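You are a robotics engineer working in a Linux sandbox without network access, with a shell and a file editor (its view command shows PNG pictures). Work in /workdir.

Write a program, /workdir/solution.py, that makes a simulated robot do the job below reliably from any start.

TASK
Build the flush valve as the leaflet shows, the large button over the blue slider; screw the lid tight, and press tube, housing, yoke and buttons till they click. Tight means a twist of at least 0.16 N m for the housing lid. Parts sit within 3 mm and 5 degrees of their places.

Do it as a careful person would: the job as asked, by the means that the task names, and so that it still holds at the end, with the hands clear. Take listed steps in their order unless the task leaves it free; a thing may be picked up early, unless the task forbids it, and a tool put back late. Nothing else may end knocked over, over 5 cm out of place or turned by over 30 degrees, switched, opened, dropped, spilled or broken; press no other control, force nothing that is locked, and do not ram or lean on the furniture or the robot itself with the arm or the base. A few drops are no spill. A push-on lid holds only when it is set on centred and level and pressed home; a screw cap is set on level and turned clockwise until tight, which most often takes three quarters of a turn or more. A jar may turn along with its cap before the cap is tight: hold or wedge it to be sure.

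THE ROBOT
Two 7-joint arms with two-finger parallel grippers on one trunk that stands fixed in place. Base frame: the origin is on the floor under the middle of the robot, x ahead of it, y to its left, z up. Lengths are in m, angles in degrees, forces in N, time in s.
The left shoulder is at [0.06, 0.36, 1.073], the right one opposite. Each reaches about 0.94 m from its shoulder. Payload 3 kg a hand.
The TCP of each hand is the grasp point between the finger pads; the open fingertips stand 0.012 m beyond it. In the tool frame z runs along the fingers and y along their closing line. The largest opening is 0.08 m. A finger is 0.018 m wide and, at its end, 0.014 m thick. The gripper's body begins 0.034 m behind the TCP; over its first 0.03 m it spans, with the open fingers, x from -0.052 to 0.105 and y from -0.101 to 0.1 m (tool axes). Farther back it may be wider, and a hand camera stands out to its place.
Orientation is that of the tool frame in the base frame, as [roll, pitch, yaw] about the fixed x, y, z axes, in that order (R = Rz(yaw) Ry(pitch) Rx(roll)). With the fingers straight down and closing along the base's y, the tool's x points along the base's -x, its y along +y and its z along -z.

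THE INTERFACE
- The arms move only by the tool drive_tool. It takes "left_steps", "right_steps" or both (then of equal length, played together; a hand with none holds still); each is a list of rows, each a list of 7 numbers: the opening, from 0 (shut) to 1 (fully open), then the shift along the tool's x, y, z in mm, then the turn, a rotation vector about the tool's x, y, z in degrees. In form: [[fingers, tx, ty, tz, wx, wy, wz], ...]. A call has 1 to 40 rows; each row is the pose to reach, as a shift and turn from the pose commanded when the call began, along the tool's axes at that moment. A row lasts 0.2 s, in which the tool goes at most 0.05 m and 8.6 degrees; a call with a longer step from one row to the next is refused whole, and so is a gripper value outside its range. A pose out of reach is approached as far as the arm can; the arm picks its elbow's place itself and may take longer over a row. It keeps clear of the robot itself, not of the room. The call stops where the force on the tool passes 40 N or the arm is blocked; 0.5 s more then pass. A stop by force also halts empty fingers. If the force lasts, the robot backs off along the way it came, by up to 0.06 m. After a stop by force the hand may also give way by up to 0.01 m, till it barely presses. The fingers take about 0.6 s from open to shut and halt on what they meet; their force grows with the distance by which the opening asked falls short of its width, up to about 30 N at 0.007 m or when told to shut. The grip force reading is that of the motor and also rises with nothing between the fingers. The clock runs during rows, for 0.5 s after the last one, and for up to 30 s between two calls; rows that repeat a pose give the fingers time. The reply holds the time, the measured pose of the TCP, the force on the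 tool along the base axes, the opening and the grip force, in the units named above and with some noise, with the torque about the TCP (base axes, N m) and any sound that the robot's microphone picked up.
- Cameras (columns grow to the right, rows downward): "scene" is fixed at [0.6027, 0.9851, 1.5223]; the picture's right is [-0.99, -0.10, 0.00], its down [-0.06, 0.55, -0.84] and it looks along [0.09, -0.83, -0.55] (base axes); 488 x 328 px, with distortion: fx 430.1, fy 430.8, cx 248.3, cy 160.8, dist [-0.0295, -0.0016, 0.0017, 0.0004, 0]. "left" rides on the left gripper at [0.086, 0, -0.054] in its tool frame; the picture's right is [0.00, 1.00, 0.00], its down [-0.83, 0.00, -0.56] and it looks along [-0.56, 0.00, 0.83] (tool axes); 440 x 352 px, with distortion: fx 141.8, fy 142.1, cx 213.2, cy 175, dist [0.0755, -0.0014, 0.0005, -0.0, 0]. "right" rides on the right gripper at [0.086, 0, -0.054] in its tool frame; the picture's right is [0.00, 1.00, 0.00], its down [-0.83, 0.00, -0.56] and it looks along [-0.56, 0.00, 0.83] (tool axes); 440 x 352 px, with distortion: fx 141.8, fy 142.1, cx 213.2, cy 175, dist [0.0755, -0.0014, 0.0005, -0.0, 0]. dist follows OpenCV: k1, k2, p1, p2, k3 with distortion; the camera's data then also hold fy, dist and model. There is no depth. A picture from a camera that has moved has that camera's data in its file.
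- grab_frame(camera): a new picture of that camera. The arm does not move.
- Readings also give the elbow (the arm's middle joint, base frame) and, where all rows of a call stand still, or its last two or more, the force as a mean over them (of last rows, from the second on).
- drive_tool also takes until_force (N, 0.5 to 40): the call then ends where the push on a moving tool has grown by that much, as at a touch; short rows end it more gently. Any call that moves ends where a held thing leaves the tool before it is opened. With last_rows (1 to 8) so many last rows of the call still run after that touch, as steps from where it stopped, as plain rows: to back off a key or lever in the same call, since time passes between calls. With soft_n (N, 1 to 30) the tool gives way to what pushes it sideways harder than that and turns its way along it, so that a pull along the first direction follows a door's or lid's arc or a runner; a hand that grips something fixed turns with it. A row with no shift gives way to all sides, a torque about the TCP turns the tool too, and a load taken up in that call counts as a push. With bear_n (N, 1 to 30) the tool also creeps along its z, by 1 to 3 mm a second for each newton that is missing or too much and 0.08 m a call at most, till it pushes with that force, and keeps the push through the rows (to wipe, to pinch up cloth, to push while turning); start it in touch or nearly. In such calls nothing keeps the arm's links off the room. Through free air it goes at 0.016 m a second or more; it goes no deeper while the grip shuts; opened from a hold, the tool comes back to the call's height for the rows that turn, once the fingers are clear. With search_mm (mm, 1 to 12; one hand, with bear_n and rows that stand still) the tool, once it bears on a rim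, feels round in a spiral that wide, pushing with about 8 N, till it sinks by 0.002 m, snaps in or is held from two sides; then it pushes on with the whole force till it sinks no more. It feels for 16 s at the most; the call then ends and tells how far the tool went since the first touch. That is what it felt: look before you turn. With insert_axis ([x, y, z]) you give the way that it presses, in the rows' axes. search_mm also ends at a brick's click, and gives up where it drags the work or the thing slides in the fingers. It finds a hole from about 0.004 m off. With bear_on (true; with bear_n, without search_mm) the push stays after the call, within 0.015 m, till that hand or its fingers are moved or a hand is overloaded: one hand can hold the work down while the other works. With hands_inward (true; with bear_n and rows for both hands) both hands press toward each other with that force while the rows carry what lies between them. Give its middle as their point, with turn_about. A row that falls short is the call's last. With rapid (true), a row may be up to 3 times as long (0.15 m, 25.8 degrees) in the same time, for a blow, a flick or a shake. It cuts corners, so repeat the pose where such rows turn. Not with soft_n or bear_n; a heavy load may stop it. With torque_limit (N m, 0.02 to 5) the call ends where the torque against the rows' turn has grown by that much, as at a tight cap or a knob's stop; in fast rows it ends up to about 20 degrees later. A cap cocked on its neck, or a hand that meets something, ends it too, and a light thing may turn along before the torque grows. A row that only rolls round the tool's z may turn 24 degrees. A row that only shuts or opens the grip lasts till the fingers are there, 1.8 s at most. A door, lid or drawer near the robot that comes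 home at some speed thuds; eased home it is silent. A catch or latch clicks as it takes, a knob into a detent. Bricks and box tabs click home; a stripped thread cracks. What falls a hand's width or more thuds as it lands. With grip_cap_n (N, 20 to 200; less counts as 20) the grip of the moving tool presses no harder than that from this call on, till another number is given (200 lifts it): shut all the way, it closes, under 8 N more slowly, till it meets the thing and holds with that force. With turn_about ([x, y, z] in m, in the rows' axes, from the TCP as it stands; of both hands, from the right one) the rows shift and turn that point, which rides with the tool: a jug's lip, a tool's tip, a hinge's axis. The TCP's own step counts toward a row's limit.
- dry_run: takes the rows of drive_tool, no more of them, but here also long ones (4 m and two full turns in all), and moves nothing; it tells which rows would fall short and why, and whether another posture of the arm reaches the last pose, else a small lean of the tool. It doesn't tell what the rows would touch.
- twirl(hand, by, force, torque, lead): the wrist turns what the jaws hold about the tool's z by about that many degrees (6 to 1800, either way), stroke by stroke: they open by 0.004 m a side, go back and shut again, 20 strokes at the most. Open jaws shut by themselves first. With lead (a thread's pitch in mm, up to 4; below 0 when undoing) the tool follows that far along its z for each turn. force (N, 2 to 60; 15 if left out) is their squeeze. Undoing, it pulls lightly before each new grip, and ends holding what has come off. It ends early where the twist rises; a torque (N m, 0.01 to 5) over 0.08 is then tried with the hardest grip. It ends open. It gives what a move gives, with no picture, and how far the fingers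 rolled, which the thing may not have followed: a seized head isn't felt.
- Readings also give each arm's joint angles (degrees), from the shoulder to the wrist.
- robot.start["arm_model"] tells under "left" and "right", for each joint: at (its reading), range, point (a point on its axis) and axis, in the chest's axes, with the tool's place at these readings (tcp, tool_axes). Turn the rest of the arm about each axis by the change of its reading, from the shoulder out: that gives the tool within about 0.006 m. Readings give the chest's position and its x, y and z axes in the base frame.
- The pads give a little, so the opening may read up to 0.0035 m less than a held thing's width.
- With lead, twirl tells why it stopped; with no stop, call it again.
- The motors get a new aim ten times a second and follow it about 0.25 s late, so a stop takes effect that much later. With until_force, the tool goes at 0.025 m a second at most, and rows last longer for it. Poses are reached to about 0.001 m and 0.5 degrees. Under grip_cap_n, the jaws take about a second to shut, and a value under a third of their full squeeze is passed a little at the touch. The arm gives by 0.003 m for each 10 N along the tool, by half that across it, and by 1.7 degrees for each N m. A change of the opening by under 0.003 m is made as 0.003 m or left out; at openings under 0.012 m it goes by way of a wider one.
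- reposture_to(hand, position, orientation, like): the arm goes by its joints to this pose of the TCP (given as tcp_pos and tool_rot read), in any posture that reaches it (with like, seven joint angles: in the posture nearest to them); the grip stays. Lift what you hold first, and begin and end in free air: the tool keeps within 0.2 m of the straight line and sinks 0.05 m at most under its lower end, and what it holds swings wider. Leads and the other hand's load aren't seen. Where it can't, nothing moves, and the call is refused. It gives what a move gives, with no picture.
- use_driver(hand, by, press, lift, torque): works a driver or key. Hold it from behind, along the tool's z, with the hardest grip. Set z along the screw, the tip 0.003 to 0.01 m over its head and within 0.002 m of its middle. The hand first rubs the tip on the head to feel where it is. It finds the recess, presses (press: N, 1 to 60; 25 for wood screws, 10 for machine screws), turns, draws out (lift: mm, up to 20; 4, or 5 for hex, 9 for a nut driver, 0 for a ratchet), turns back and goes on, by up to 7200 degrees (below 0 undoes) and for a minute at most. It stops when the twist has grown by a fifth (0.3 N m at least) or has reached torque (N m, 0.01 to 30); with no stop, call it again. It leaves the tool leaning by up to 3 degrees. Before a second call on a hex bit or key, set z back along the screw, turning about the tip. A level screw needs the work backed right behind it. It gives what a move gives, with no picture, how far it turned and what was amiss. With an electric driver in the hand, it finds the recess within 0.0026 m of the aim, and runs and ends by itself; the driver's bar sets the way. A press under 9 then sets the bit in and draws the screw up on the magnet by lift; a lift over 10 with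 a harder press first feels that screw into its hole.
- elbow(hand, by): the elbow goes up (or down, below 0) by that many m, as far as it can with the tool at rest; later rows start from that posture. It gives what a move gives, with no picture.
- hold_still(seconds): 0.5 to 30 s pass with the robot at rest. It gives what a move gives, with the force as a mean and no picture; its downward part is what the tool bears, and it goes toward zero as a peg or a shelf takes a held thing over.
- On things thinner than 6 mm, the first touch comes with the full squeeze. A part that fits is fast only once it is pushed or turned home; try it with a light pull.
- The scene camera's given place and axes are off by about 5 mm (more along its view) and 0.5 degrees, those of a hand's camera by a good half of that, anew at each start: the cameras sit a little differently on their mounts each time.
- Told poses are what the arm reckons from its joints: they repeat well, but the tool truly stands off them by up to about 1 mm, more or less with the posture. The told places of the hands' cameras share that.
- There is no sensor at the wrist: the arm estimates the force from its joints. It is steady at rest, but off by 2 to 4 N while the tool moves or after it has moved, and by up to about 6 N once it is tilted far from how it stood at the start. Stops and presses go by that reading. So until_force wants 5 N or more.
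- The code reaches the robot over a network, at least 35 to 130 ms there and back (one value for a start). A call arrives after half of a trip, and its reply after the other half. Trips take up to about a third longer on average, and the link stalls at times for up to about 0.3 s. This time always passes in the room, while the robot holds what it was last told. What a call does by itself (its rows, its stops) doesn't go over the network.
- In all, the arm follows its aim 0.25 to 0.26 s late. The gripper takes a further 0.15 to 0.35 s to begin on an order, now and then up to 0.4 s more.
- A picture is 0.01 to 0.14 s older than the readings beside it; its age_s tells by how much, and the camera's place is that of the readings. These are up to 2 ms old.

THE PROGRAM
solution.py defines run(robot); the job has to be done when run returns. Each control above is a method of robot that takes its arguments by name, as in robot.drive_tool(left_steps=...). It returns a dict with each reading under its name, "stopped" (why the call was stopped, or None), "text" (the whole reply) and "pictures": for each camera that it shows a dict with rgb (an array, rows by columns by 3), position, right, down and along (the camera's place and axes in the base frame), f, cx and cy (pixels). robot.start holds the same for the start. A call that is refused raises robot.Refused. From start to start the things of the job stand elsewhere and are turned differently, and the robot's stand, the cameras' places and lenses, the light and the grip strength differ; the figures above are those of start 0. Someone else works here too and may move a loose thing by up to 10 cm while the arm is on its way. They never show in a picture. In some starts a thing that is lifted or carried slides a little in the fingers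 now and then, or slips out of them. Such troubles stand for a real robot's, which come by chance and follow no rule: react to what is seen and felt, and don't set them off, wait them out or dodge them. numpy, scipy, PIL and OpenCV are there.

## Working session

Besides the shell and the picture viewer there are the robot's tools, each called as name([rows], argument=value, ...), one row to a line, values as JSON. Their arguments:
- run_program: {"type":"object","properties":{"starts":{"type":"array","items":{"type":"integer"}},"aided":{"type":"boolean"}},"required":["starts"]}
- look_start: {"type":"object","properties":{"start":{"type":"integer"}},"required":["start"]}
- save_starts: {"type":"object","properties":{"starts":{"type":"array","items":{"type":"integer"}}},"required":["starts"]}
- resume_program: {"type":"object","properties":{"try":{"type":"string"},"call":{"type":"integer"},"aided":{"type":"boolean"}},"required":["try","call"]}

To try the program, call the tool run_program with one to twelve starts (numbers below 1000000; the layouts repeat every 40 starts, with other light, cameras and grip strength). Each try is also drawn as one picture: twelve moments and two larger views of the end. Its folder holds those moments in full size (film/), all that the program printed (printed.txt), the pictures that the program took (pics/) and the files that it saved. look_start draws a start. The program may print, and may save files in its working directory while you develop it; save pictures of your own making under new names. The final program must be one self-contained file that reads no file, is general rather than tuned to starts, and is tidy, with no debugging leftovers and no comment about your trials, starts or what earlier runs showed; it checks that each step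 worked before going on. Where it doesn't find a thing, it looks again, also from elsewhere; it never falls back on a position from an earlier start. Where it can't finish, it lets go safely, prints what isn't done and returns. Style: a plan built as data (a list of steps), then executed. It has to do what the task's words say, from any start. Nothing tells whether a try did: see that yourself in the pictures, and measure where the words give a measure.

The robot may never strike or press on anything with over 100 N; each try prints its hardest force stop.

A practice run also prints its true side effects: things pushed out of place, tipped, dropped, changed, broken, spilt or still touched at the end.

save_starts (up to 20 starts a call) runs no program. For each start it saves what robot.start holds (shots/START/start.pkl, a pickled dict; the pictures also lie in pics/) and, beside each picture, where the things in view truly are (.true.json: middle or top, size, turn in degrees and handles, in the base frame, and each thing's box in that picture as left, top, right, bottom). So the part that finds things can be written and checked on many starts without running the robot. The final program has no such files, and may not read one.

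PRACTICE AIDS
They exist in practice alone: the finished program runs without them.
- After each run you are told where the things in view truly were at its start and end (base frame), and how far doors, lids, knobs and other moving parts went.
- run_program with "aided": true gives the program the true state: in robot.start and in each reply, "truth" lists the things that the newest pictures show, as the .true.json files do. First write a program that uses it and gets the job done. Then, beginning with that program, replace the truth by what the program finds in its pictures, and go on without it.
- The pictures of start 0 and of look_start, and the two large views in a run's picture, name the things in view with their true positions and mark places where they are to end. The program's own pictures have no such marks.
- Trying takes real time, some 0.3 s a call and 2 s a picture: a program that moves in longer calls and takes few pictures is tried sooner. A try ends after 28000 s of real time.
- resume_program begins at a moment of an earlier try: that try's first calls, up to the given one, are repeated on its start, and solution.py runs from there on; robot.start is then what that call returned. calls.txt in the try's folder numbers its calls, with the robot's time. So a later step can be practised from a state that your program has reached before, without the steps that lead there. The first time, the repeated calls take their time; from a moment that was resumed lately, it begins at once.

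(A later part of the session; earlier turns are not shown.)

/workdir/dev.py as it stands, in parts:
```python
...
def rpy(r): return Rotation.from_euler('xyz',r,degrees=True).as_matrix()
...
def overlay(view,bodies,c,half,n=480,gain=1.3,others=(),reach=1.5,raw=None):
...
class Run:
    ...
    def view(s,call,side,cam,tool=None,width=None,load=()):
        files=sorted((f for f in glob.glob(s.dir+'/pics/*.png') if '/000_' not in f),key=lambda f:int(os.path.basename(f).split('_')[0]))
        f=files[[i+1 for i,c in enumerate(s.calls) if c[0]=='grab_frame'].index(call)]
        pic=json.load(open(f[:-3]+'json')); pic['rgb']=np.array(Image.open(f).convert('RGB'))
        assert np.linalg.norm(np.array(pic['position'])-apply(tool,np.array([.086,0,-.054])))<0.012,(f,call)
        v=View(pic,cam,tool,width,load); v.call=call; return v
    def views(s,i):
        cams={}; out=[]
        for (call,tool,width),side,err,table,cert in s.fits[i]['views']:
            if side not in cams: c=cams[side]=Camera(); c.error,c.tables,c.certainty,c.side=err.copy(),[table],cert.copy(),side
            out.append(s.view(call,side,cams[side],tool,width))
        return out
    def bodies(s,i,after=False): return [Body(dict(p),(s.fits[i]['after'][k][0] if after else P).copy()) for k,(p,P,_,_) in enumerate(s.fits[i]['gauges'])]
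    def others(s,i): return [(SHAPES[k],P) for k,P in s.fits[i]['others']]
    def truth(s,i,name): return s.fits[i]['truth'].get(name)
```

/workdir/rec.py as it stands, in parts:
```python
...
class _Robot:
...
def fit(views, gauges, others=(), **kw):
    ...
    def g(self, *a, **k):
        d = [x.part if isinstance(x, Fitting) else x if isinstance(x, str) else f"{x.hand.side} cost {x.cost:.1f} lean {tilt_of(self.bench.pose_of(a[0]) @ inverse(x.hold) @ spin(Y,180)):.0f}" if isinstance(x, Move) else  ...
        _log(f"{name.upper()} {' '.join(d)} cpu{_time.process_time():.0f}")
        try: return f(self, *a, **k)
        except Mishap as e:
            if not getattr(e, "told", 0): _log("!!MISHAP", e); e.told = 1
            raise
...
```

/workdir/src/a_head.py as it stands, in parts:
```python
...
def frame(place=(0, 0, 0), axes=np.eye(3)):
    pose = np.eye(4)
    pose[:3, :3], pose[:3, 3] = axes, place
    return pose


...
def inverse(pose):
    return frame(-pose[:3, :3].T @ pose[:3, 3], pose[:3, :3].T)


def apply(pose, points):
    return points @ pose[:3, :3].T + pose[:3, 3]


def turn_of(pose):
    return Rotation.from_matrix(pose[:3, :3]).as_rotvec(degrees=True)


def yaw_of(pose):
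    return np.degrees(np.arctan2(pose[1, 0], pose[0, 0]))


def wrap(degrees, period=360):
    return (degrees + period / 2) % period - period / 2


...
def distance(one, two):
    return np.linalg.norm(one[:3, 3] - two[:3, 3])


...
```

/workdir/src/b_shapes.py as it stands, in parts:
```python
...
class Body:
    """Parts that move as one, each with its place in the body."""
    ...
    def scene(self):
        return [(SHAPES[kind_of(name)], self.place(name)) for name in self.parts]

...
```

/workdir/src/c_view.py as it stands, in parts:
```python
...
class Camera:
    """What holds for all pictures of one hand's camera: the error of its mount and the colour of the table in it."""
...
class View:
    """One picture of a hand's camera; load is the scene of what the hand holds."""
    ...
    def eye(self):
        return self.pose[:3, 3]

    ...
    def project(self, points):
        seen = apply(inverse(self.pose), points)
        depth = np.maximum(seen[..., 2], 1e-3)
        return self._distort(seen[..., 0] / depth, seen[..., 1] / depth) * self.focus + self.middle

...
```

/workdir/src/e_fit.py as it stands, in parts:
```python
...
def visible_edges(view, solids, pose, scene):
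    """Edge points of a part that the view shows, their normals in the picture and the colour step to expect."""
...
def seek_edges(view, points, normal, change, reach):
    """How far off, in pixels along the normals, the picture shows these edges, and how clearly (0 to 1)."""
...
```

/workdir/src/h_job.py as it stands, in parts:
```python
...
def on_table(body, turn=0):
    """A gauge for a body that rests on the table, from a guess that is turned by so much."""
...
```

run_program(starts=[0,1,2,3], aided=true)

```text
start 0: the program ran to its end; ended at 265 s after 136 calls; force stops 0; side effects: none; picture: runs/023_start0/film.png
truly, at the start (base frame, m): valve seat middle [0.743, -0.057, 0.761], turned -54.0 degrees; valve seal middle [0.625, -0.062, 0.748], turned -127.0 degrees; ring float middle [0.646, 0.159, 0.757], turned -105.0 degrees; guide post middle [0.794, -0.278, 0.788], turned -108.0 degrees; level slider middle [0.595, -0.227, 0.752], turned -128.0 degrees; guide post middle [0.778, -0.329, 0.788], turned -108.0 degrees; level slider middle [0.653, -0.292, 0.752], turned -91.0 degrees; lift tube middle [0.813, -0.219, 0.804], turned -108.0 degrees; valve housing middle [0.742, 0.144, 0.785], turned -115.0 degrees; housing lid middle [0.792, 0.253, 0.748], turned -102.0 degrees; button yoke middle [0.653, -0.469, 0.752], turned -60.0 degrees; large push button middle [0.628, -0.152, 0.749], turned -97.0 degrees; small push button middle [0.707, -0.205, 0.749], turned -74.0 degrees; post stand middle [0.795, -0.274, 0.754], turned -108.0 degrees
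truly, at the end (base frame, m): valve seat middle [0.743, -0.057, 0.761], turned -54.0 degrees; valve seal middle [0.621, -0.028, 0.748], turned -125.0 degrees; guide post middle [0.741, -0.215, 0.744], turned -71.0 degrees; level slider middle [0.559, -0.243, 0.752], turned -121.0 degrees; guide post middle [0.705, -0.384, 0.744], turned 60.0 degrees; level slider middle [0.658, -0.288, 0.752], turned -92.0 degrees; lift tube middle [0.621, -0.32, 0.754], turned -147.0 degrees; valve housing middle [0.679, 0.151, 0.785], turned -121.0 degrees; housing lid middle [0.558, 0.08, 0.748], turned -132.0 degrees; button yoke middle [0.653, -0.469, 0.752], turned -60.0 degrees; large push button middle [0.628, -0.152, 0.749], turned -97.0 degrees; small push button middle [0.707, -0.205, 0.749], turned -74.0 degrees; post stand middle [0.795, -0.274, 0.754], turned -108.0 degrees
seal from [ 0.62 -0.06] {'name': 'valve seal', 'centre': [0.621, -0.028, 0.748], 'size': [0.048, 0.048, 0.016], 'yaw': -125.0, 'tilt': 0, 'foot_top_z': [0.74, 0.756]}
tube from [ 0.66 -0.37] {'name': 'lift tube', 'centre': [0.621, -0.32, 0.754], 'size': [0.032, 0.032, 0.096], 'yaw': -147.0, 'tilt': 93, 'foot_top_z': [0.735, 0.774]}
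float from [0.59 0.16] {'name': 'ring float', 'centre': [0.595, 0.207, 0.757], 'size': [0.044, 0.044, 0.034], 'yaw': -105.0, 'tilt': 0, 'foot_top_z': [0.74, 0.774]}
housing from [0.68 0.11] {'name': 'valve housing', 'centre': [0.679, 0.151, 0.785], 'size': [0.101, 0.058, 0.09], 'yaw': -121.0, 'tilt': 0, 'foot_top_z': [0.74, 0.83]}
lid from [0.56 0.05] {'name': 'housing lid', 'centre': [0.558, 0.08, 0.748], 'size': [0.058, 0.058, 0.016], 'yaw': -132.0, 'tilt': 0, 'foot_top_z': [0.74, 0.756]}
post #1 from [ 0.75  -0.161] {'name': 'guide post', 'centre': [0.741, -0.215, 0.744], 'size': [0.008, 0.008, 0.08], 'yaw': -71.0, 'tilt': 90, 'foot_top_z': [0.74, 0.748]}
post #2 from [ 0.74 -0.4 ] {'name': 'guide post', 'centre': [0.705, -0.384, 0.744], 'size': [0.008, 0.008, 0.08], 'yaw': 60.0, 'tilt': 90, 'foot_top_z': [0.74, 0.748]}
blue slider from [ 0.56 -0.2 ] {'name': 'level slider', 'centre': [0.559, -0.243, 0.752], 'size': [0.02, 0.026, 0.024], 'yaw': -121.0, 'tilt': 0, 'foot_top_z': [0.74, 0.764]}
Traceback (most recent call last):
  File "solution.py", line 1453, in run
    try: _run(_Robot(robot))
         ~~~~^^^^^^^^^^^^^^^
  File "solution.py", line 1342, in run
    job.take(name, move); hand = move.hand
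    ~~~~~~~~^^^^^^^^^^^^
  File "solution.py", line 1439, in g
    try: return f(self, *a, **k)
                ~^^^^^^^^^^^^^^^
  File "solution.py", line 1065, in take
    hand, planned = self.use(move.hand), self.bench.pose_of(name)
                             ^^^^^^^^^
AttributeError: 'NoneType' object has no attribute 'hand'

start 1: the program ran to its end; ended at 445 s after 223 calls; force stops 0; side effects: none; picture: runs/023_start1/film.png
truly, at the start (base frame, m): valve seat middle [0.738, -0.079, 0.761], turned -62.0 degrees; valve seal middle [0.563, 0.0, 0.748], turned -96.0 degrees; ring float middle [0.66, 0.199, 0.757], turned -116.0 degrees; guide post middle [0.861, -0.338, 0.788], turned -77.0 degrees; level slider middle [0.627, -0.188, 0.752], turned -86.0 degrees; guide post middle [0.873, -0.391, 0.788], turned -77.0 degrees; level slider middle [0.628, -0.325, 0.752], turned -100.0 degrees; lift tube middle [0.847, -0.278, 0.804], turned -77.0 degrees; valve housing middle [0.725, 0.058, 0.785], turned -81.0 degrees; housing lid middle [0.773, 0.263, 0.748], turned -123.0 degrees; button yoke middle [0.743, -0.435, 0.752], turned -74.0 degrees; large push button middle [0.687, -0.217, 0.749], turned -80.0 degrees; small push button middle [0.805, -0.197, 0.749], turned -101.0 degrees; post stand middle [0.86, -0.334, 0.754], turned -77.0 degrees
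truly, at the end (base frame, m): valve seat middle [0.738, -0.079, 0.761], turned -62.0 degrees; valve seal middle [0.561, 0.064, 0.748], turned -97.0 degrees; ring float middle [0.62, 0.149, 0.757], turned -116.0 degrees; guide post middle [0.861, -0.339, 0.788], turned -81.0 degrees; level slider middle [0.609, -0.155, 0.752], turned -89.0 degrees; guide post middle [0.795, -0.47, 0.744], turned 7.0 degrees; level slider middle [0.609, -0.358, 0.752], turned -104.0 degrees; lift tube middle [0.75, -0.314, 0.788], turned -75.0 degrees; valve housing middle [0.711, 0.036, 0.785], turned -74.0 degrees; housing lid middle [0.56, 0.253, 0.748], turned -123.0 degrees; button yoke middle [0.75, -0.496, 0.752], turned -91.0 degrees; large push button middle [0.68, -0.243, 0.749], turned -74.0 degrees; small push button middle [0.801, -0.235, 0.749], turned -105.0 degrees; post stand middle [0.86, -0.335, 0.754], turned -77.0 degrees
seal from [0.56 0.  ] {'name': 'valve seal', 'centre': [0.561, 0.064, 0.748], 'size': [0.048, 0.048, 0.016], 'yaw': -97.0, 'tilt': 0, 'foot_top_z': [0.74, 0.756]}
tube from [ 0.75 -0.28] {'name': 'lift tube', 'centre': [0.75, -0.314, 0.788], 'size': [0.032, 0.032, 0.096], 'yaw': -75.0, 'tilt': 0, 'foot_top_z': [0.74, 0.836]}
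float from [0.62 0.18] {'name': 'ring float', 'centre': [0.62, 0.149, 0.757], 'size': [0.044, 0.044, 0.034], 'yaw': -116.0, 'tilt': 0, 'foot_top_z': [0.74, 0.774]}
housing from [0.71 0.06] {'name': 'valve housing', 'centre': [0.711, 0.036, 0.785], 'size': [0.101, 0.058, 0.09], 'yaw': -74.0, 'tilt': 0, 'foot_top_z': [0.74, 0.83]}
lid from [0.559 0.23 ] {'name': 'housing lid', 'centre': [0.56, 0.253, 0.748], 'size': [0.058, 0.058, 0.016], 'yaw': -123.0, 'tilt': 0, 'foot_top_z': [0.74, 0.756]}
post #1 the post #1 does not sit in the fingers as it did
post #2 from [ 0.83 -0.47] {'name': 'guide post', 'centre': [0.795, -0.47, 0.744], 'size': [0.008, 0.008, 0.08], 'yaw': 7.0, 'tilt': 90, 'foot_top_z': [0.74, 0.748]}
blue slider from [ 0.61 -0.19] {'name': 'level slider', 'centre': [0.609, -0.155, 0.752], 'size': [0.02, 0.026, 0.024], 'yaw': -89.0, 'tilt': 0, 'foot_top_z': [0.74, 0.764]}
green slider from [ 0.61 -0.33] {'name': 'level slider', 'centre': [0.609, -0.358, 0.752], 'size': [0.02, 0.026, 0.024], 'yaw': -104.0, 'tilt': 0, 'foot_top_z': [0.74, 0.764]}
yoke from [ 0.66 -0.46] {'name': 'button yoke', 'centre': [0.75, -0.496, 0.752], 'size': [0.1, 0.036, 0.025], 'yaw': -91.0, 'tilt': 180, 'foot_top_z': [0.74, 0.765]}
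large button from [ 0.68 -0.2 ] {'name': 'large push button', 'centre': [0.68, -0.243, 0.749], 'size': [0.032, 0.029, 0.018], 'yaw': -74.0, 'tilt': 0, 'foot_top_z': [0.74, 0.758]}
small button from [ 0.8  -0.19] {'name': 'small push button', 'centre': [0.801, -0.235, 0.749], 'size': [0.021, 0.029, 0.018], 'yaw': -105.0, 'tilt': 0, 'foot_top_z': [0.74, 0.758]}
{'seat': [([0.738, -0.079, 0.761], 0)], 'seal': [([0.561, 0.064, 0.748], 0)], 'float': [([0.62, 0.149, 0.757], 0)], 'post': [([0.861, -0.339, 0.788], 0), ([0.795, -0.47, 0.744], 90)], 'slider': [([0.609, -0.155, 0.752], 0), ([0.609, -0.358, 0.752], 0)], 'tube': [([0.75, -0.314, 0.788], 0)], 'housing': [([0.711, 0.036, 0.785], 0)], 'lid': [([0.56, 0.253, 0.748], 0)], 'yoke': [([0.75, -0.496, 0.752], 180)], 'large button': [([0.68, -0.243, 0.749], 0)], 'small button': [([0.801, -0.235, 0.749], 0)], 'stand': [([0.86, -0.335, 0.754], 0)]}

start 2: the program ran to its end; ended at 412 s after 208 calls; force stops 0; side effects: valve yoke on the floor; picture: runs/023_start2/film.png
truly, at the start (base frame, m): valve seat middle [0.687, -0.066, 0.761], turned -89.0 degrees; valve seal middle [0.606, 0.05, 0.748], turned -57.0 degrees; ring float middle [0.69, 0.191, 0.757], turned -74.0 degrees; guide post middle [0.788, -0.308, 0.788], turned -102.0 degrees; level slider middle [0.694, -0.166, 0.752], turned -70.0 degrees; guide post middle [0.776, -0.36, 0.788], turned -102.0 degrees; level slider middle [0.609, -0.202, 0.752], turned -71.0 degrees; lift tube middle [0.801, -0.247, 0.804], turned -102.0 degrees; valve housing middle [0.688, 0.056, 0.785], turned -89.0 degrees; housing lid middle [0.808, 0.183, 0.748], turned -110.0 degrees; button yoke middle [0.598, -0.432, 0.752], turned -87.0 degrees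; large push button middle [0.772, -0.112, 0.749], turned -67.0 degrees; small push button middle [0.644, -0.325, 0.749], turned -87.0 degrees; post stand middle [0.789, -0.304, 0.754], turned -102.0 degrees
truly, at the end (base frame, m): valve seat middle [0.687, -0.066, 0.761], turned -89.0 degrees; valve seal middle [0.563, -0.088, 0.748], turned -57.0 degrees; ring float middle [0.603, 0.223, 0.757], turned -74.0 degrees; guide post middle [0.778, -0.138, 0.744], turned -81.0 degrees; level slider middle [0.69, -0.154, 0.752], turned -88.0 degrees; guide post middle [0.77, -0.477, 0.78], turned -105.0 degrees; level slider middle [0.558, -0.33, 0.752], turned -70.0 degrees; lift tube middle [0.662, -0.207, 0.754], turned -29.0 degrees; valve housing middle [0.693, 0.052, 0.785], turned -90.0 degrees; housing lid middle [0.561, 0.183, 0.748], turned -124.0 degrees; button yoke middle [0.095, -0.601, 0.012], turned 17.0 degrees; large push button middle [0.668, -0.441, 0.749], turned -90.0 degrees; small push button middle [0.614, -0.389, 0.749], turned -90.0 degrees; post stand middle [0.788, -0.304, 0.754], turned -102.0 degrees; valve leaflet middle [1.004, -0.039, 0.873], turned -83.0 degrees
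seal from [ 0.56 -0.03] {'name': 'valve seal', 'centre': [0.563, -0.088, 0.748], 'size': [0.048, 0.048, 0.016], 'yaw': -57.0, 'tilt': 0, 'foot_top_z': [0.74, 0.756]}
tube from [ 0.67 -0.25] {'name': 'lift tube', 'centre': [0.662, -0.21, 0.754], 'size': [0.032, 0.032, 0.096], 'yaw': -46.0, 'tilt': 93, 'foot_top_z': [0.729, 0.78]}
float from [0.61 0.19] {'name': 'ring float', 'centre': [0.603, 0.223, 0.757], 'size': [0.044, 0.044, 0.034], 'yaw': -74.0, 'tilt': 0, 'foot_top_z': [0.74, 0.774]}
housing from [0.69  0.081] {'name': 'valve housing', 'centre': [0.693, 0.052, 0.785], 'size': [0.101, 0.058, 0.09], 'yaw': -90.0, 'tilt': 0, 'foot_top_z': [0.74, 0.83]}
lid from [0.56 0.14] {'name': 'housing lid', 'centre': [0.561, 0.183, 0.748], 'size': [0.058, 0.058, 0.016], 'yaw': -124.0, 'tilt': 0, 'foot_top_z': [0.74, 0.756]}
post #1 from [ 0.8   -0.169] {'name': 'guide post', 'centre': [0.778, -0.138, 0.744], 'size': [0.008, 0.008, 0.08], 'yaw': -81.0, 'tilt': 90, 'foot_top_z': [0.74, 0.748]}
post #2 from [ 0.77 -0.44] {'name': 'guide post', 'centre': [0.77, -0.477, 0.78], 'size': [0.008, 0.008, 0.08], 'yaw': -105.0, 'tilt': 0, 'foot_top_z': [0.74, 0.82]}
blue slider the blue slider is not where it was
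green slider from [ 0.55 -0.29] {'name': 'level slider', 'centre': [0.558, -0.33, 0.752], 'size': [0.02, 0.026, 0.024], 'yaw': -70.0, 'tilt': 0, 'foot_top_z': [0.74, 0.764]}
yoke from [ 0.6   -0.429] {'name': 'button yoke', 'centre': [0.095, -0.601, 0.012], 'size': [0.1, 0.036, 0.025], 'yaw': 17.0, 'tilt': 0, 'foot_top_z': [0.0, 0.025]}
large button from [ 0.67 -0.4 ] {'name': 'large push button', 'centre': [0.668, -0.441, 0.749], 'size': [0.032, 0.029, 0.018], 'yaw': -90.0, 'tilt': 0, 'foot_top_z': [0.74, 0.758]}
small button the small button is not where it was
{'seat': [([0.687, -0.066, 0.761], 0)], 'seal': [([0.563, -0.088, 0.748], 0)], 'float': [([0.603, 0.223, 0.757], 0)], 'post': [([0.778, -0.138, 0.744], 90), ([0.77, -0.477, 0.78], 0)], 'slider': [([0.69, -0.154, 0.752], 0), ([0.558, -0.33, 0.752], 0)], 'tube': [([0.662, -0.207, 0.754], 93)], 'housing': [([0.693, 0.052, 0.785], 0)], 'lid': [([0.561, 0.183, 0.748], 0)], 'yoke': [([0.095, -0.601, 0.012], 0)], 'large button': [([0.668, -0.441, 0.749], 0)], 'small button': [([0.614, -0.389, 0.749], 0)], 'stand': [([0.788, -0.304, 0.754], 0)], None: [([1.004, -0.039, 0.873], 0)]}

start 3: the program ran to its end; ended at 391 s after 212 calls; force stops 0; side effects: none; picture: runs/023_start3/film.png
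truly, at the start (base frame, m): valve seat middle [0.71, -0.077, 0.761], turned -68.0 degrees; valve seal middle [0.589, -0.027, 0.748], turned -61.0 degrees; ring float middle [0.623, 0.17, 0.757], turned -81.0 degrees; guide post middle [0.798, -0.247, 0.788], turned -78.0 degrees; level slider middle [0.657, -0.203, 0.752], turned -104.0 degrees; guide post middle [0.809, -0.3, 0.788], turned -78.0 degrees; level slider middle [0.661, -0.253, 0.752], turned -72.0 degrees; lift tube middle [0.785, -0.186, 0.804], turned -78.0 degrees; valve housing middle [0.789, 0.064, 0.785], turned -96.0 degrees; housing lid middle [0.814, 0.214, 0.748], turned -74.0 degrees; button yoke middle [0.74, -0.403, 0.752], turned -122.0 degrees; large push button middle [0.714, -0.195, 0.749], turned -90.0 degrees; small push button middle [0.662, -0.298, 0.749], turned -99.0 degrees; post stand middle [0.797, -0.243, 0.754], turned -78.0 degrees
truly, at the end (base frame, m): valve seat middle [0.71, -0.076, 0.761], turned -68.0 degrees; valve seal middle [0.591, 0.007, 0.748], turned -61.0 degrees; ring float middle [0.621, 0.152, 0.757], turned -69.0 degrees; guide post middle [0.68, -0.38, 0.78], turned -90.0 degrees; level slider middle [0.659, -0.203, 0.752], turned -105.0 degrees; guide post middle [0.763, -0.49, 0.744], turned -90.0 degrees; level slider middle [0.581, -0.289, 0.752], turned -75.0 degrees; lift tube middle [0.685, -0.172, 0.754], turned -91.0 degrees; valve housing middle [0.709, 0.102, 0.785], turned -105.0 degrees; housing lid middle [0.559, 0.25, 0.748], turned -75.0 degrees; button yoke middle [0.681, -0.556, 0.752], turned -107.0 degrees; large push button middle [0.715, -0.2, 0.749], turned -86.0 degrees; small push button middle [0.55, -0.386, 0.749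], turned -104.0 degrees; post stand middle [0.797, -0.242, 0.754], turned -78.0 degrees; valve leaflet middle [1.023, -0.192, 0.873], turned -106.0 degrees
seal from [ 0.59  -0.031] {'name': 'valve seal', 'centre': [0.591, 0.007, 0.748], 'size': [0.048, 0.048, 0.016], 'yaw': -61.0, 'tilt': 0, 'foot_top_z': [0.74, 0.756]}
tube from [ 0.62 -0.14] {'name': 'lift tube', 'centre': [0.68, -0.173, 0.754], 'size': [0.032, 0.032, 0.096], 'yaw': -91.0, 'tilt': 93, 'foot_top_z': [0.729, 0.78]}
float from [0.62 0.17] {'name': 'ring float', 'centre': [0.621, 0.152, 0.757], 'size': [0.044, 0.044, 0.034], 'yaw': -69.0, 'tilt': 0, 'foot_top_z': [0.74, 0.774]}
housing from [0.709 0.06 ] {'name': 'valve housing', 'centre': [0.709, 0.102, 0.785], 'size': [0.101, 0.058, 0.09], 'yaw': -105.0, 'tilt': 0, 'foot_top_z': [0.74, 0.83]}
lid from [0.56  0.231] {'name': 'housing lid', 'centre': [0.559, 0.25, 0.748], 'size': [0.058, 0.058, 0.016], 'yaw': -75.0, 'tilt': 0, 'foot_top_z': [0.74, 0.756]}
post #1 from [ 0.68 -0.36] {'name': 'guide post', 'centre': [0.68, -0.38, 0.78], 'size': [0.008, 0.008, 0.08], 'yaw': -90.0, 'tilt': 0, 'foot_top_z': [0.74, 0.82]}
post #2 from [ 0.8   -0.451] {'name': 'guide post', 'centre': [0.763, -0.49, 0.744], 'size': [0.008, 0.008, 0.08], 'yaw': -90.0, 'tilt': 90, 'foot_top_z': [0.74, 0.748]}
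blue slider the blue slider does not sit in the fingers as it did
green slider from [ 0.58 -0.27] {'name': 'level slider', 'centre': [0.581, -0.289, 0.752], 'size': [0.02, 0.026, 0.024], 'yaw': -75.0, 'tilt': 0, 'foot_top_z': [0.74, 0.764]}
yoke from [ 0.63 -0.5 ] {'name': 'button yoke', 'centre': [0.681, -0.556, 0.752], 'size': [0.1, 0.036, 0.025], 'yaw': -107.0, 'tilt': 180, 'foot_top_z': [0.74, 0.765]}
large button the large button could not be reached
small button from [ 0.55 -0.36] {'name': 'small push button', 'centre': [0.55, -0.386, 0.749], 'size': [0.021, 0.029, 0.018], 'yaw': -104.0, 'tilt': 0, 'foot_top_z': [0.74, 0.758]}
{'seat': [([0.71, -0.076, 0.761], 0)], 'seal': [([0.591, 0.007, 0.748], 0)], 'float': [([0.621, 0.152, 0.757], 0)], 'post': [([0.68, -0.38, 0.78], 0), ([0.763, -0.49, 0.744], 90)], 'slider': [([0.659, -0.203, 0.752], 0), ([0.581, -0.289, 0.752], 0)], 'tube': [([0.685, -0.172, 0.754], 93)], 'housing': [([0.709, 0.102, 0.785], 0)], 'lid': [([0.559, 0.25, 0.748], 0)], 'yoke': [([0.681, -0.556, 0.752], 180)], 'large button': [([0.715, -0.2, 0.749], 0)], 'small button': [([0.55, -0.386, 0.749], 0)], 'stand': [([0.797, -0.242, 0.754], 0)], None: [([1.023, -0.192, 0.873], 0)]}
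```

```bash
cd /workdir; cat > t8.py <<'E'
from dev import *
rows=[]
for run,c,h in (('023_start1',[0.75,-0.496,0.752],0.07),('023_start3',[0.681,-0.556,0.752],0.07),('023_start3',[0.685,-0.172,0.754],0.07),('023_start3',[0.763,-0.49,0.744],0.06)):
    r=Run(run); c=np.array(c)
    files=sorted((f for f in glob.glob(r.dir+'/pics/*.png') if '/000_' not in f),key=lambda f:int(os.path.basename(f).split('_')[0]))
    grabs=[(i+1,cl) for i,cl in enumerate(r.calls) if cl[0]=='grab_frame']
    good=[]
    for f,(n,cl) in zip(files,grabs):
        if any(np.linalg.norm(np.array(t['centre'])-c)<0.004 for t in cl[2]['truth']):
            pic=json.load(open(f[:-3]+'json')); pic['rgb']=np.array(Image.open(f).convert('RGB'))
            good.append((np.linalg.norm(np.array(pic['position'])-c),n,pic))
    good.sort(key=lambda g:g[0])
    rows.append(np.hstack([np.array(overlay(View(p,Camera(),np.eye(4),0.08),[],c,h,360)) for _,n,p in (good*5)[:5]]))
Image.fromarray(np.vstack(rows)).save('tmp/a.png')
E
python3 t8.py
```

```text
(no output)
```

View /workdir/tmp/a.png

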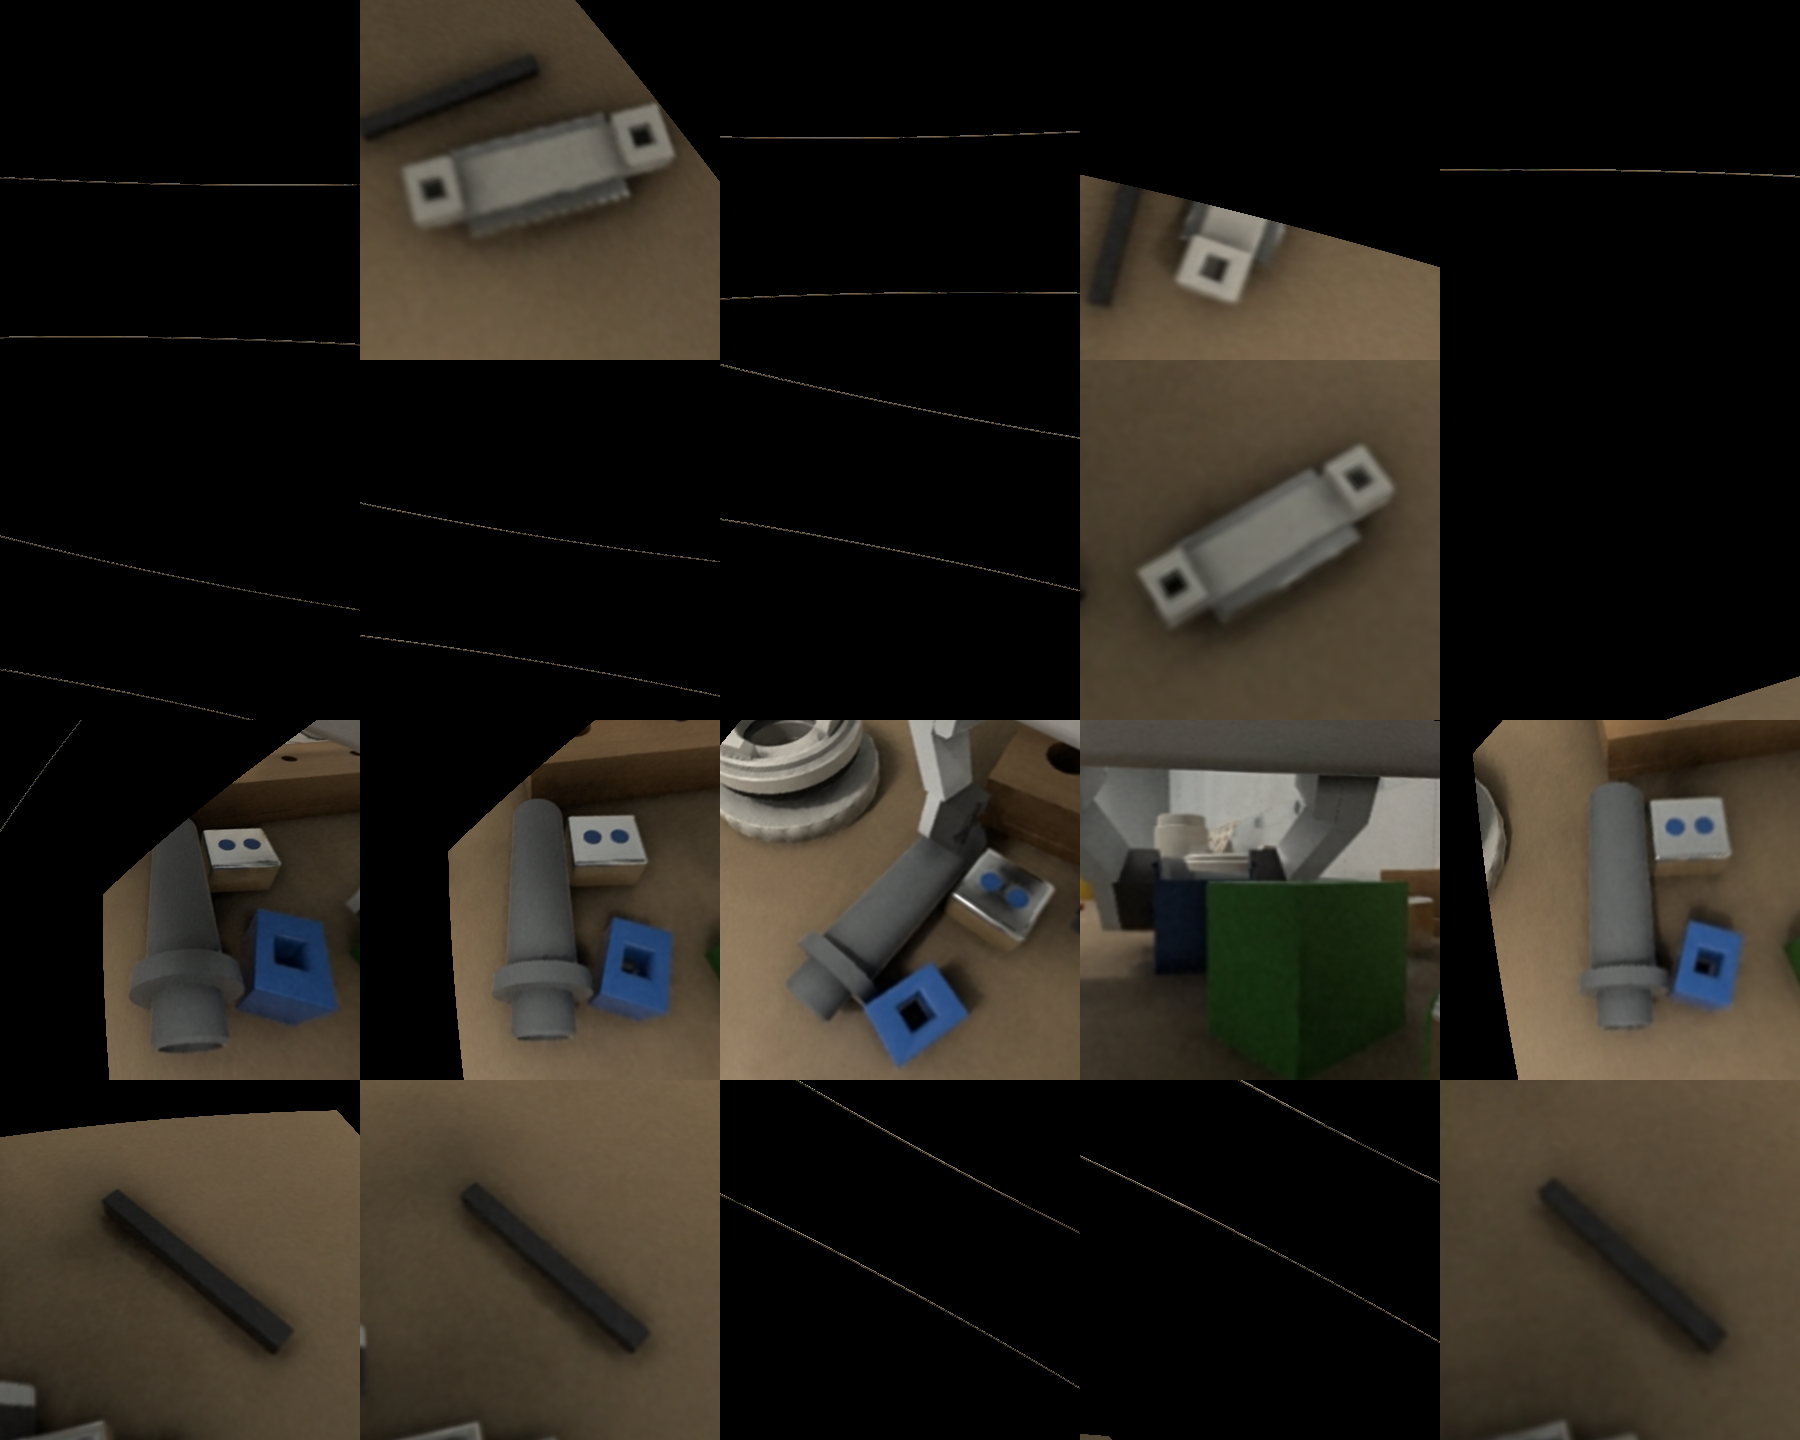

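```bash
cd /workdir; cat > t8.py <<'E'
from dev import *
np.set_printoptions(linewidth=200,precision=2,suppress=True)
for run,i in (('022_start57',146),('022_start58',156),('022_start58',155)):
    r=Run(run); v=r.views(i)[0]; b=r.bodies(i,True)[0]
    (solids,pose),=b.scene()
    p,n,c,w=visible_edges(v,solids,pose,b.scene()+r.others(i)+[v.hand])
    o,cl=seek_edges(v,p,n,c,1.5)
    print(run,r.fits[i]['after'][0][1]); print(np.column_stack([apply(inverse(pose),p)*1000,v.project(p),n,o,cl,w])[::3])
    u=v.project(p[len(p)//2]).astype(int); print(u, v.rgb[u[1],u[0]-12:u[0]+12].mean(1).round())
E
python3 t8.py
```

```text
022_start57 0.28031681167773553
[[ -3.85   2.31  79.8  213.8  253.71  -0.    -1.     0.32   1.     1.  ]
 [ -3.85  -2.31  79.8  221.27 253.69   0.    -1.     0.14   1.     1.  ]
 [  3.85   0.77  79.8  216.52 248.64   0.     1.     0.7    1.     0.5 ]
 [  3.85  -3.85  32.96 220.74 188.36   1.    -0.06   0.85   1.     0.79]
 [  3.85  -3.85  38.17 221.03 193.17   1.    -0.06   1.08   1.     0.84]
 [  3.85  -3.85  43.37 221.34 198.33   1.    -0.06   1.16   1.     0.9 ]
 [  3.85  -3.85  48.57 221.67 203.87   1.    -0.06   0.97   1.     0.97]
 [  3.85   3.85  32.96 211.55 188.37   1.     0.     1.     1.     0.79]
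 [  3.85   3.85  38.17 211.53 193.18   1.     0.     1.02   1.     0.84]
 [  3.85   3.85  43.37 211.51 198.34   1.     0.     1.02   1.     0.9 ]
 [  3.85   3.85  48.57 211.48 203.88   1.     0.     1.03   1.     0.97]]
[221 200] [79. 79. 79. 67. 27. 12. 12. 11. 11. 11. 11. 11.  9. 20. 68. 80. 80. 79. 80. 80. 80. 81. 82. 83.]
022_start58 0.07550165506697352
[[ -3.85   2.31  79.8  208.05 251.1    0.01   1.     1.28   0.66   0.5 ]
 [ -3.85  -2.31  79.8  200.04 251.16   0.01   1.    -0.41   0.01   0.5 ]
 [  3.85   2.31  79.8  208.3  258.08  -0.    -1.     0.05   1.     1.  ]
 [ -3.85  -3.85  30.56 202.64 193.25   1.     0.09   1.81   1.     0.68]
 [ -3.85  -3.85  35.66 202.28 197.34   1.     0.09   1.72   1.     0.73]
 [ -3.85  -3.85  40.75 201.88 201.72   1.     0.09   1.87   1.     0.79]
 [ -3.85  -3.85  45.84 201.46 206.46   1.     0.09  -1.5    0.     0.85]
 [  3.85   3.85  18.68 211.61 190.94   1.     0.01   1.45   1.     0.59]
 [  3.85   3.85  23.77 211.57 194.51   1.     0.01   1.49   1.     0.63]
 [  3.85   3.85  28.86 211.53 198.32   1.     0.01   1.46   1.     0.68]
 [  3.85   3.85  33.96 211.49 202.4    1.     0.01   1.5    1.     0.72]
 [  3.85   3.85  39.05 211.44 206.76   1.     0.01   1.49   1.     0.78]
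 [ -3.85   3.85  27.17 211.48 190.66   1.     0.01   1.6    1.     0.65]
 [ -3.85   3.85  32.26 211.43 194.55   1.     0.01   1.63   1.     0.69]
 [ -3.85   3.85  37.35 211.38 198.73   1.     0.01   1.63   1.     0.74]
 [ -3.85   3.85  42.45 211.32 203.23   1.     0.01   1.68   1.     0.8 ]
 [ -3.85   3.85  47.54 211.26 208.08   1.     0.01   1.65   1.     0.87]]
[211 195] [47. 48. 47. 48. 46. 33. 13.  6.  4.  3.  4.  5.  5.  9. 30. 52. 55. 54. 54. 55. 54. 55. 54. 53.]
022_start58 0.7571222595493295
[[ -3.85   2.31  79.8  211.44 251.55   0.     1.    -0.02   0.15   0.5 ]
 [ -3.85  -2.31  79.8  203.44 251.58   0.01   1.    -0.08   0.33   0.5 ]
 [  3.85   2.31  79.8  211.52 258.51  -0.    -1.     0.02   0.99   0.5 ]
 [ -3.85  -3.85  23.77 205.28 188.46   1.     0.07  -0.96   1.     0.62]
 [ -3.85  -3.85  28.86 205.02 192.19   1.     0.07  -0.56   1.     0.66]
 [ -3.85  -3.85  33.96 204.74 196.19   1.     0.07  -0.56   1.     0.71]
 [ -3.85  -3.85  39.05 204.44 200.49   1.     0.07  -0.69   1.     0.77]
 [ -3.85  -3.85  44.14 204.11 205.12   1.     0.07  -0.63   1.     0.83]
 [ -3.85  -3.85  49.24 203.76 210.11   1.     0.07  -0.59   1.     0.9 ]
 [ -3.85   3.85  23.77 213.71 188.45   1.    -0.01   1.08   1.     0.62]
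 [ -3.85   3.85  28.86 213.73 192.19   1.    -0.01   0.54   0.85   0.66]
 [ -3.85   3.85  33.96 213.76 196.18   1.    -0.01  -0.75   0.95   0.71]
 [ -3.85   3.85  39.05 213.78 200.48   1.    -0.01  -0.45   1.     0.76]
 [ -3.85   3.85  44.14 213.81 205.1    1.    -0.01  -0.63   1.     0.83]
 [ -3.85   3.85  49.24 213.84 210.1    1.    -0.01  -0.6    1.     0.89]]
[204 205] [49. 49. 49. 48. 47. 46. 47. 46. 45. 45. 44. 37. 21. 13. 13. 12. 13. 13. 14. 13. 14. 20. 27. 28.]
```

```bash
cd /workdir; cat > t8.py <<'E'
from dev import *
import collections
st=collections.defaultdict(list)
for d in sorted(os.path.dirname(p) for p in glob.glob('runs/02[12]_start*/rec.pkl')):
    r=Run(os.path.basename(d))
    for i,f in enumerate(r.fits):
        parts,P,slack,piv=f['gauges'][0]
        if len(f['views'])==1 and 'seat' in parts:
            A,sc=f['after'][0]; st[list(parts)[-1]].append((round(distance(A,P)*1000,1),round(float(wrap(yaw_of(A)-yaw_of(P)))),int(sc*100)))
for k,v in st.items(): print(k,[(float(a),b,c) for a,b,c in v])
# seat yaw from the views that verify the float
for d in sorted(os.path.dirname(p) for p in glob.glob('runs/02[12]_start*/rec.pkl')):
    r=Run(os.path.basename(d))
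    for i,f in enumerate(r.fits):
        parts,P,slack,piv=f['gauges'][0]
        if len(f['views'])==3 and list(parts)[-1]=='float' and len(f['gauges'])==1:
            vs=r.views(i); b=r.bodies(i,True)[0]; ty=r.truth(i,'seat')[0]['yaw']; out=[]
            for t in range(-40,41,10):
                g=on_table(Body(b.parts,b.pose),t); fit(vs,[g],r.others(i),reaches=(5,3,2,1.5)); out.append((round(float(wrap(yaw_of(g.body.pose)-ty,90))),round(g.score*100)))
            print(d[5:],out); break
E
python3 t8.py
```

```text
Traceback (most recent call last):
  File "/workdir/t8.py", line 9, in <module>
    A,sc=f['after'][0]; st[list(parts)[-1]].append((round(distance(A,P)*1000,1),round(float(wrap(yaw_of(A)-yaw_of(P)))),int(sc*100)))
                                                                                                                            ~~^~~~
TypeError: unsupported operand type(s) for *: 'dict' and 'int'
```

```bash
cd /workdir; sed -i "s/A,sc=f\['after'\]\[0\];/A,sc=f['after'][0]; sc=np.mean(list(sc.values())) if isinstance(sc,dict) else sc;/" t8.py; python3 t8.py
```

```text
seat [(0.2, -1, 65), (0.6, 4, 60), (4.8, 5, 56), (0.9, 1, 61), (0.6, 0, 67), (0.4, 0, 70), (0.3, 1, 67), (0.6, -1, 71), (0.5, 0, 75), (0.4, 0, 73), (0.4, 0, 63), (0.3, 0, 71)]
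seal [(0.4, -3, 77), (0.4, -2, 72), (1.3, 5, 33), (0.3, -2, 70), (0.5, -3, 75), (0.3, 0, 78), (0.8, 1, 74), (0.4, -1, 76), (0.2, 0, 82), (0.8, 1, 77), (0.5, -1, 78)]
tube [(0.1, 1, 70), (0.0, 0, 66), (0.4, 1, 72), (0.4, 1, 79), (0.3, -1, 74), (0.4, -1, 72), (0.1, 0, 80), (0.2, -1, 78), (0.3, 1, 76), (0.5, -1, 75)]
float [(0.3, 4, 74), (1.1, -1, 54), (0.1, 14, 72), (0.6, 1, 78), (0.3, -3, 80), (0.1, 0, 78), (0.2, 0, 85), (0.5, 0, 82), (0.2, 1, 79), (0.3, 1, 82)]
housing [(0.8, 0, 30), (0.9, 0, 26), (5.6, -5, 29), (0.8, 0, 28), (0.6, 0, 62), (0.6, 0, 65), (0.4, 0, 73), (0.3, 0, 72), (0.6, 0, 65), (0.2, 0, 77)]
lid [(1.9, -1, 42), (0.0, -1, 45), (0.0, 9, 43), (0.3, -2, 35), (0.4, -3, 38), (0.3, 4, 34), (0.5, -5, 34), (0.5, -2, 35), (0.6, 1, 37), (0.6, -4, 37), (0.7, -1, 39), (0.7, 0, 40), (0.7, 1, 37), (0.8, -2, 39), (0.8, 2, 41), (0.8, -6, 38), (0.8, 4, 38), (0.7, -1, 37), (2.4, -1, 41), (0.1, -1, 42), (0.1, 9, 41), (0.2, -2, 32), (0.3, -4, 32), (0.3, 5, 31), (0.5, -3, 32), (0.6, -3, 32), (0.6, 1, 33), (0.6, -5, 34), (0.7, 1, 34), (0.7, -1, 34), (0.7, 1, 33), (0.7, -1, 33), (0.8, 3, 34), (0.7, -4, 33), (0.7, -1, 34), (0.7, 0, 35), (1.6, 1, 40), (0.1, 1, 40), (0.1, 2, 34), (0.2, 1, 34), (0.2, 2, 31), (0.1, 9, 31), (0.1, -2, 28), (0.1, -1, 29), (0.0, 2, 30), (0.2, -10, 32), (0.1, -5, 33), (0.3, -6, 35), (0.2, -2, 34), (0.3, 1, 34), (0.4, 0, 35), (0.4, -1, 34), (0.3, -3, 36), (0.3, 2, 36), (2.0, 0, 36), (0.0, 0, 36), (0.2, 0, 32), (0.2, -3, 32), (0.3, 0, 30), (0.4, 3, 31), (0.3, 2, 29), (0.4, 2, 29), (0.5, 0, 29), (0.5, 3, 29), (0.5, 0, 29), (0.5, -1, 28), (0.4, -3, 28), (0.5, -5, 30), (0.4, -5, 31), (0.4, -5, 32), (0.5, -1, 33), (0.6, 1, 33), (2.2, -1, 38), (0.0, -1, 38), (0.0, 9, 38), (0.3, -1, 31), (0.3, -4, 31), (0.4, 4, 31), (0.5, -5, 31), (0.5, -3, 33), (0.6, 0, 33), (0.7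, -5, 35), (0.7, -1, 35), (0.7, 0, 35), (0.7, 1, 36), (0.7, -1, 34), (0.8, 2, 34), (0.8, -5, 35), (0.7, 1, 34), (0.7, -1, 35), (1.5, -1, 42), (0.0, -1, 42), (0.2, -1, 38), (0.2, -4, 37), (0.3, -2, 36), (0.2, -1, 35), (0.2, 1, 35), (0.1, 3, 34), (0.1, 4, 33), (0.1, -1, 34), (0.1, 8, 34), (0.2, -3, 33), (0.3, -5, 33), (0.2, -2, 35), (0.3, -4, 34), (0.3, -3, 35), (0.4, -2, 37), (0.4, 0, 40), (3.9, 1, 29), (0.0, 1, 29), (0.0, 1, 30), (0.2, 3, 29), (0.5, -6, 35), (0.5, 4, 35), (0.4, 4, 30), (0.5, 3, 29), (0.5, 1, 27), (0.6, -1, 27), (0.6, -3, 27), (0.7, -4, 28), (0.7, -11, 31), (0.8, -4, 31), (0.8, -2, 31), (0.8, -4, 33), (0.9, -3, 33), (0.9, 0, 33), (0.2, 0, 39), (0.2, 0, 69), (1.0, 0, 64), (0.3, 0, 67), (0.1, 0, 72)]
post #1 [(0.6, 0, 39), (5.1, -3, 38), (4.5, -8, 36), (1.9, 0, 31), (6.7, 1, 26), (0.2, 0, 75), (1.0, 0, 74), (0.9, 0, 73), (0.5, 0, 77)]
post #2 [(0.2, 0, 72), (0.3, 0, 73), (0.2, 0, 71), (0.2, 0, 75)]
blue slider [(1.0, 0, 69), (0.8, 0, 70), (0.2, 1, 71), (0.6, 0, 75)]
green slider [(0.2, 0, 76), (0.4, 0, 77), (0.4, 1, 73), (0.2, 0, 75)]
yoke [(0.2, 0, 62), (0.3, 0, 68), (0.1, 0, 68), (0.2, 0, 68)]
large button [(0.5, 0, 69), (0.5, 0, 68), (0.5, 1, 68), (0.6, 0, 67)]
021_start45 [(-37, 74), (-24, 76), (-21, 76), (-4, 77), (1, 78), (11, 78), (23, 77), (30, 77), (42, 76)]
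021_start50 [(-33, 71), (-32, 72), (-25, 72), (-1, 73), (0, 74), (7, 73), (24, 72), (32, 71), (33, 71)]
022_start53 [(32, 74), (43, 74), (-35, 74), (-27, 74), (-24, 75), (-8, 76), (-1, 77), (0, 77), (23, 75)]
022_start54 [(-39, 76), (-27, 77), (-22, 76), (-5, 78), (0, 77), (0, 78), (21, 76), (25, 75), (32, 74)]
022_start55 [(-41, 76), (-23, 77), (-22, 77), (-5, 78), (0, 79), (8, 79), (23, 79), (31, 77), (39, 77)]
022_start56 [(-35, 72), (-29, 73), (-25, 72), (-8, 73), (-2, 74), (4, 73), (21, 73), (26, 73), (34, 72)]
022_start57 [(-34, 80), (-26, 79), (-22, 80), (-4, 81), (0, 81), (1, 82), (21, 81), (32, 81), (39, 80)]
022_start58 [(-38, 78), (-31, 79), (-22, 79), (-7, 80), (0, 81), (7, 80), (23, 80), (25, 80), (36, 79)]
022_start59 [(-32, 74), (-29, 75), (-18, 76), (-9, 77), (-1, 77), (4, 78), (22, 76), (23, 75), (28, 75)]
022_start60 [(-33, 79), (-30, 78), (-22, 80), (-9, 81), (0, 81), (3, 81), (22, 79), (28, 79), (33, 78)]
```

```bash
cd /workdir; cat runs/022_start58/pics/010_*.json; echo; ls runs/022_start58/pics | head -8; cat > t8.py <<'E'
from dev import *
np.set_printoptions(linewidth=200,precision=2,suppress=True)
for run in ('022_start58','022_start55'):
    r=Run(run); seen={}
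    for i,f in enumerate(r.fits):
        for (call,tool,width),side,*_ in f['views']:
            if side=='right' and call not in seen:
                v=r.view(call,side,Camera(),tool,width); seen[call]=inverse(tool)@v.told
    s=r.rec['start']; p=json.load(open(r.dir+'/pics/000_right.json')); p['rgb']=np.zeros((2,2,3))
    M=inverse(frame(s['right_tcp_pos'],rpy(s['right_tool_rot'])))@View(p,Camera(),np.eye(4),0).told
    E=np.array([np.r_[(m@inverse(M))[:3,3]*1000,turn_of(m@inverse(M))] for m in seen.values()])
    print(M[:3,3],len(E),'mean',E.mean(0),'sd',E.std(0),'max',np.abs(E).max(0))
    print(np.percentile(np.linalg.norm(E[:,:3],axis=1),[25,50,75,90,99]))
E
python3 t8.py
```

```text
000_left.json
000_left.png
000_right.json
000_right.png
000_scene.json
000_scene.png
004_left.json
004_left.png
[ 0.09  0.   -0.05] 130 mean [-0.89 -0.92 -0.11 -0.01 -0.05 -0.  ] sd [0.91 0.9  0.17 0.04 0.04 0.03] max [2.16 2.56 0.65 0.08 0.12 0.09]
[1.27 1.72 2.26 2.58 2.72]
[ 0.09  0.   -0.05] 122 mean [ 0.47 -1.02 -0.18  0.03 -0.05  0.02] sd [0.77 0.8  0.2  0.07 0.08 0.03] max [1.91 2.13 0.7  0.2  0.2  0.09]
[0.97 1.45 2.14 2.33 2.51]cat: 'runs/022_start58/pics/010_*.json': No such file or directory
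```

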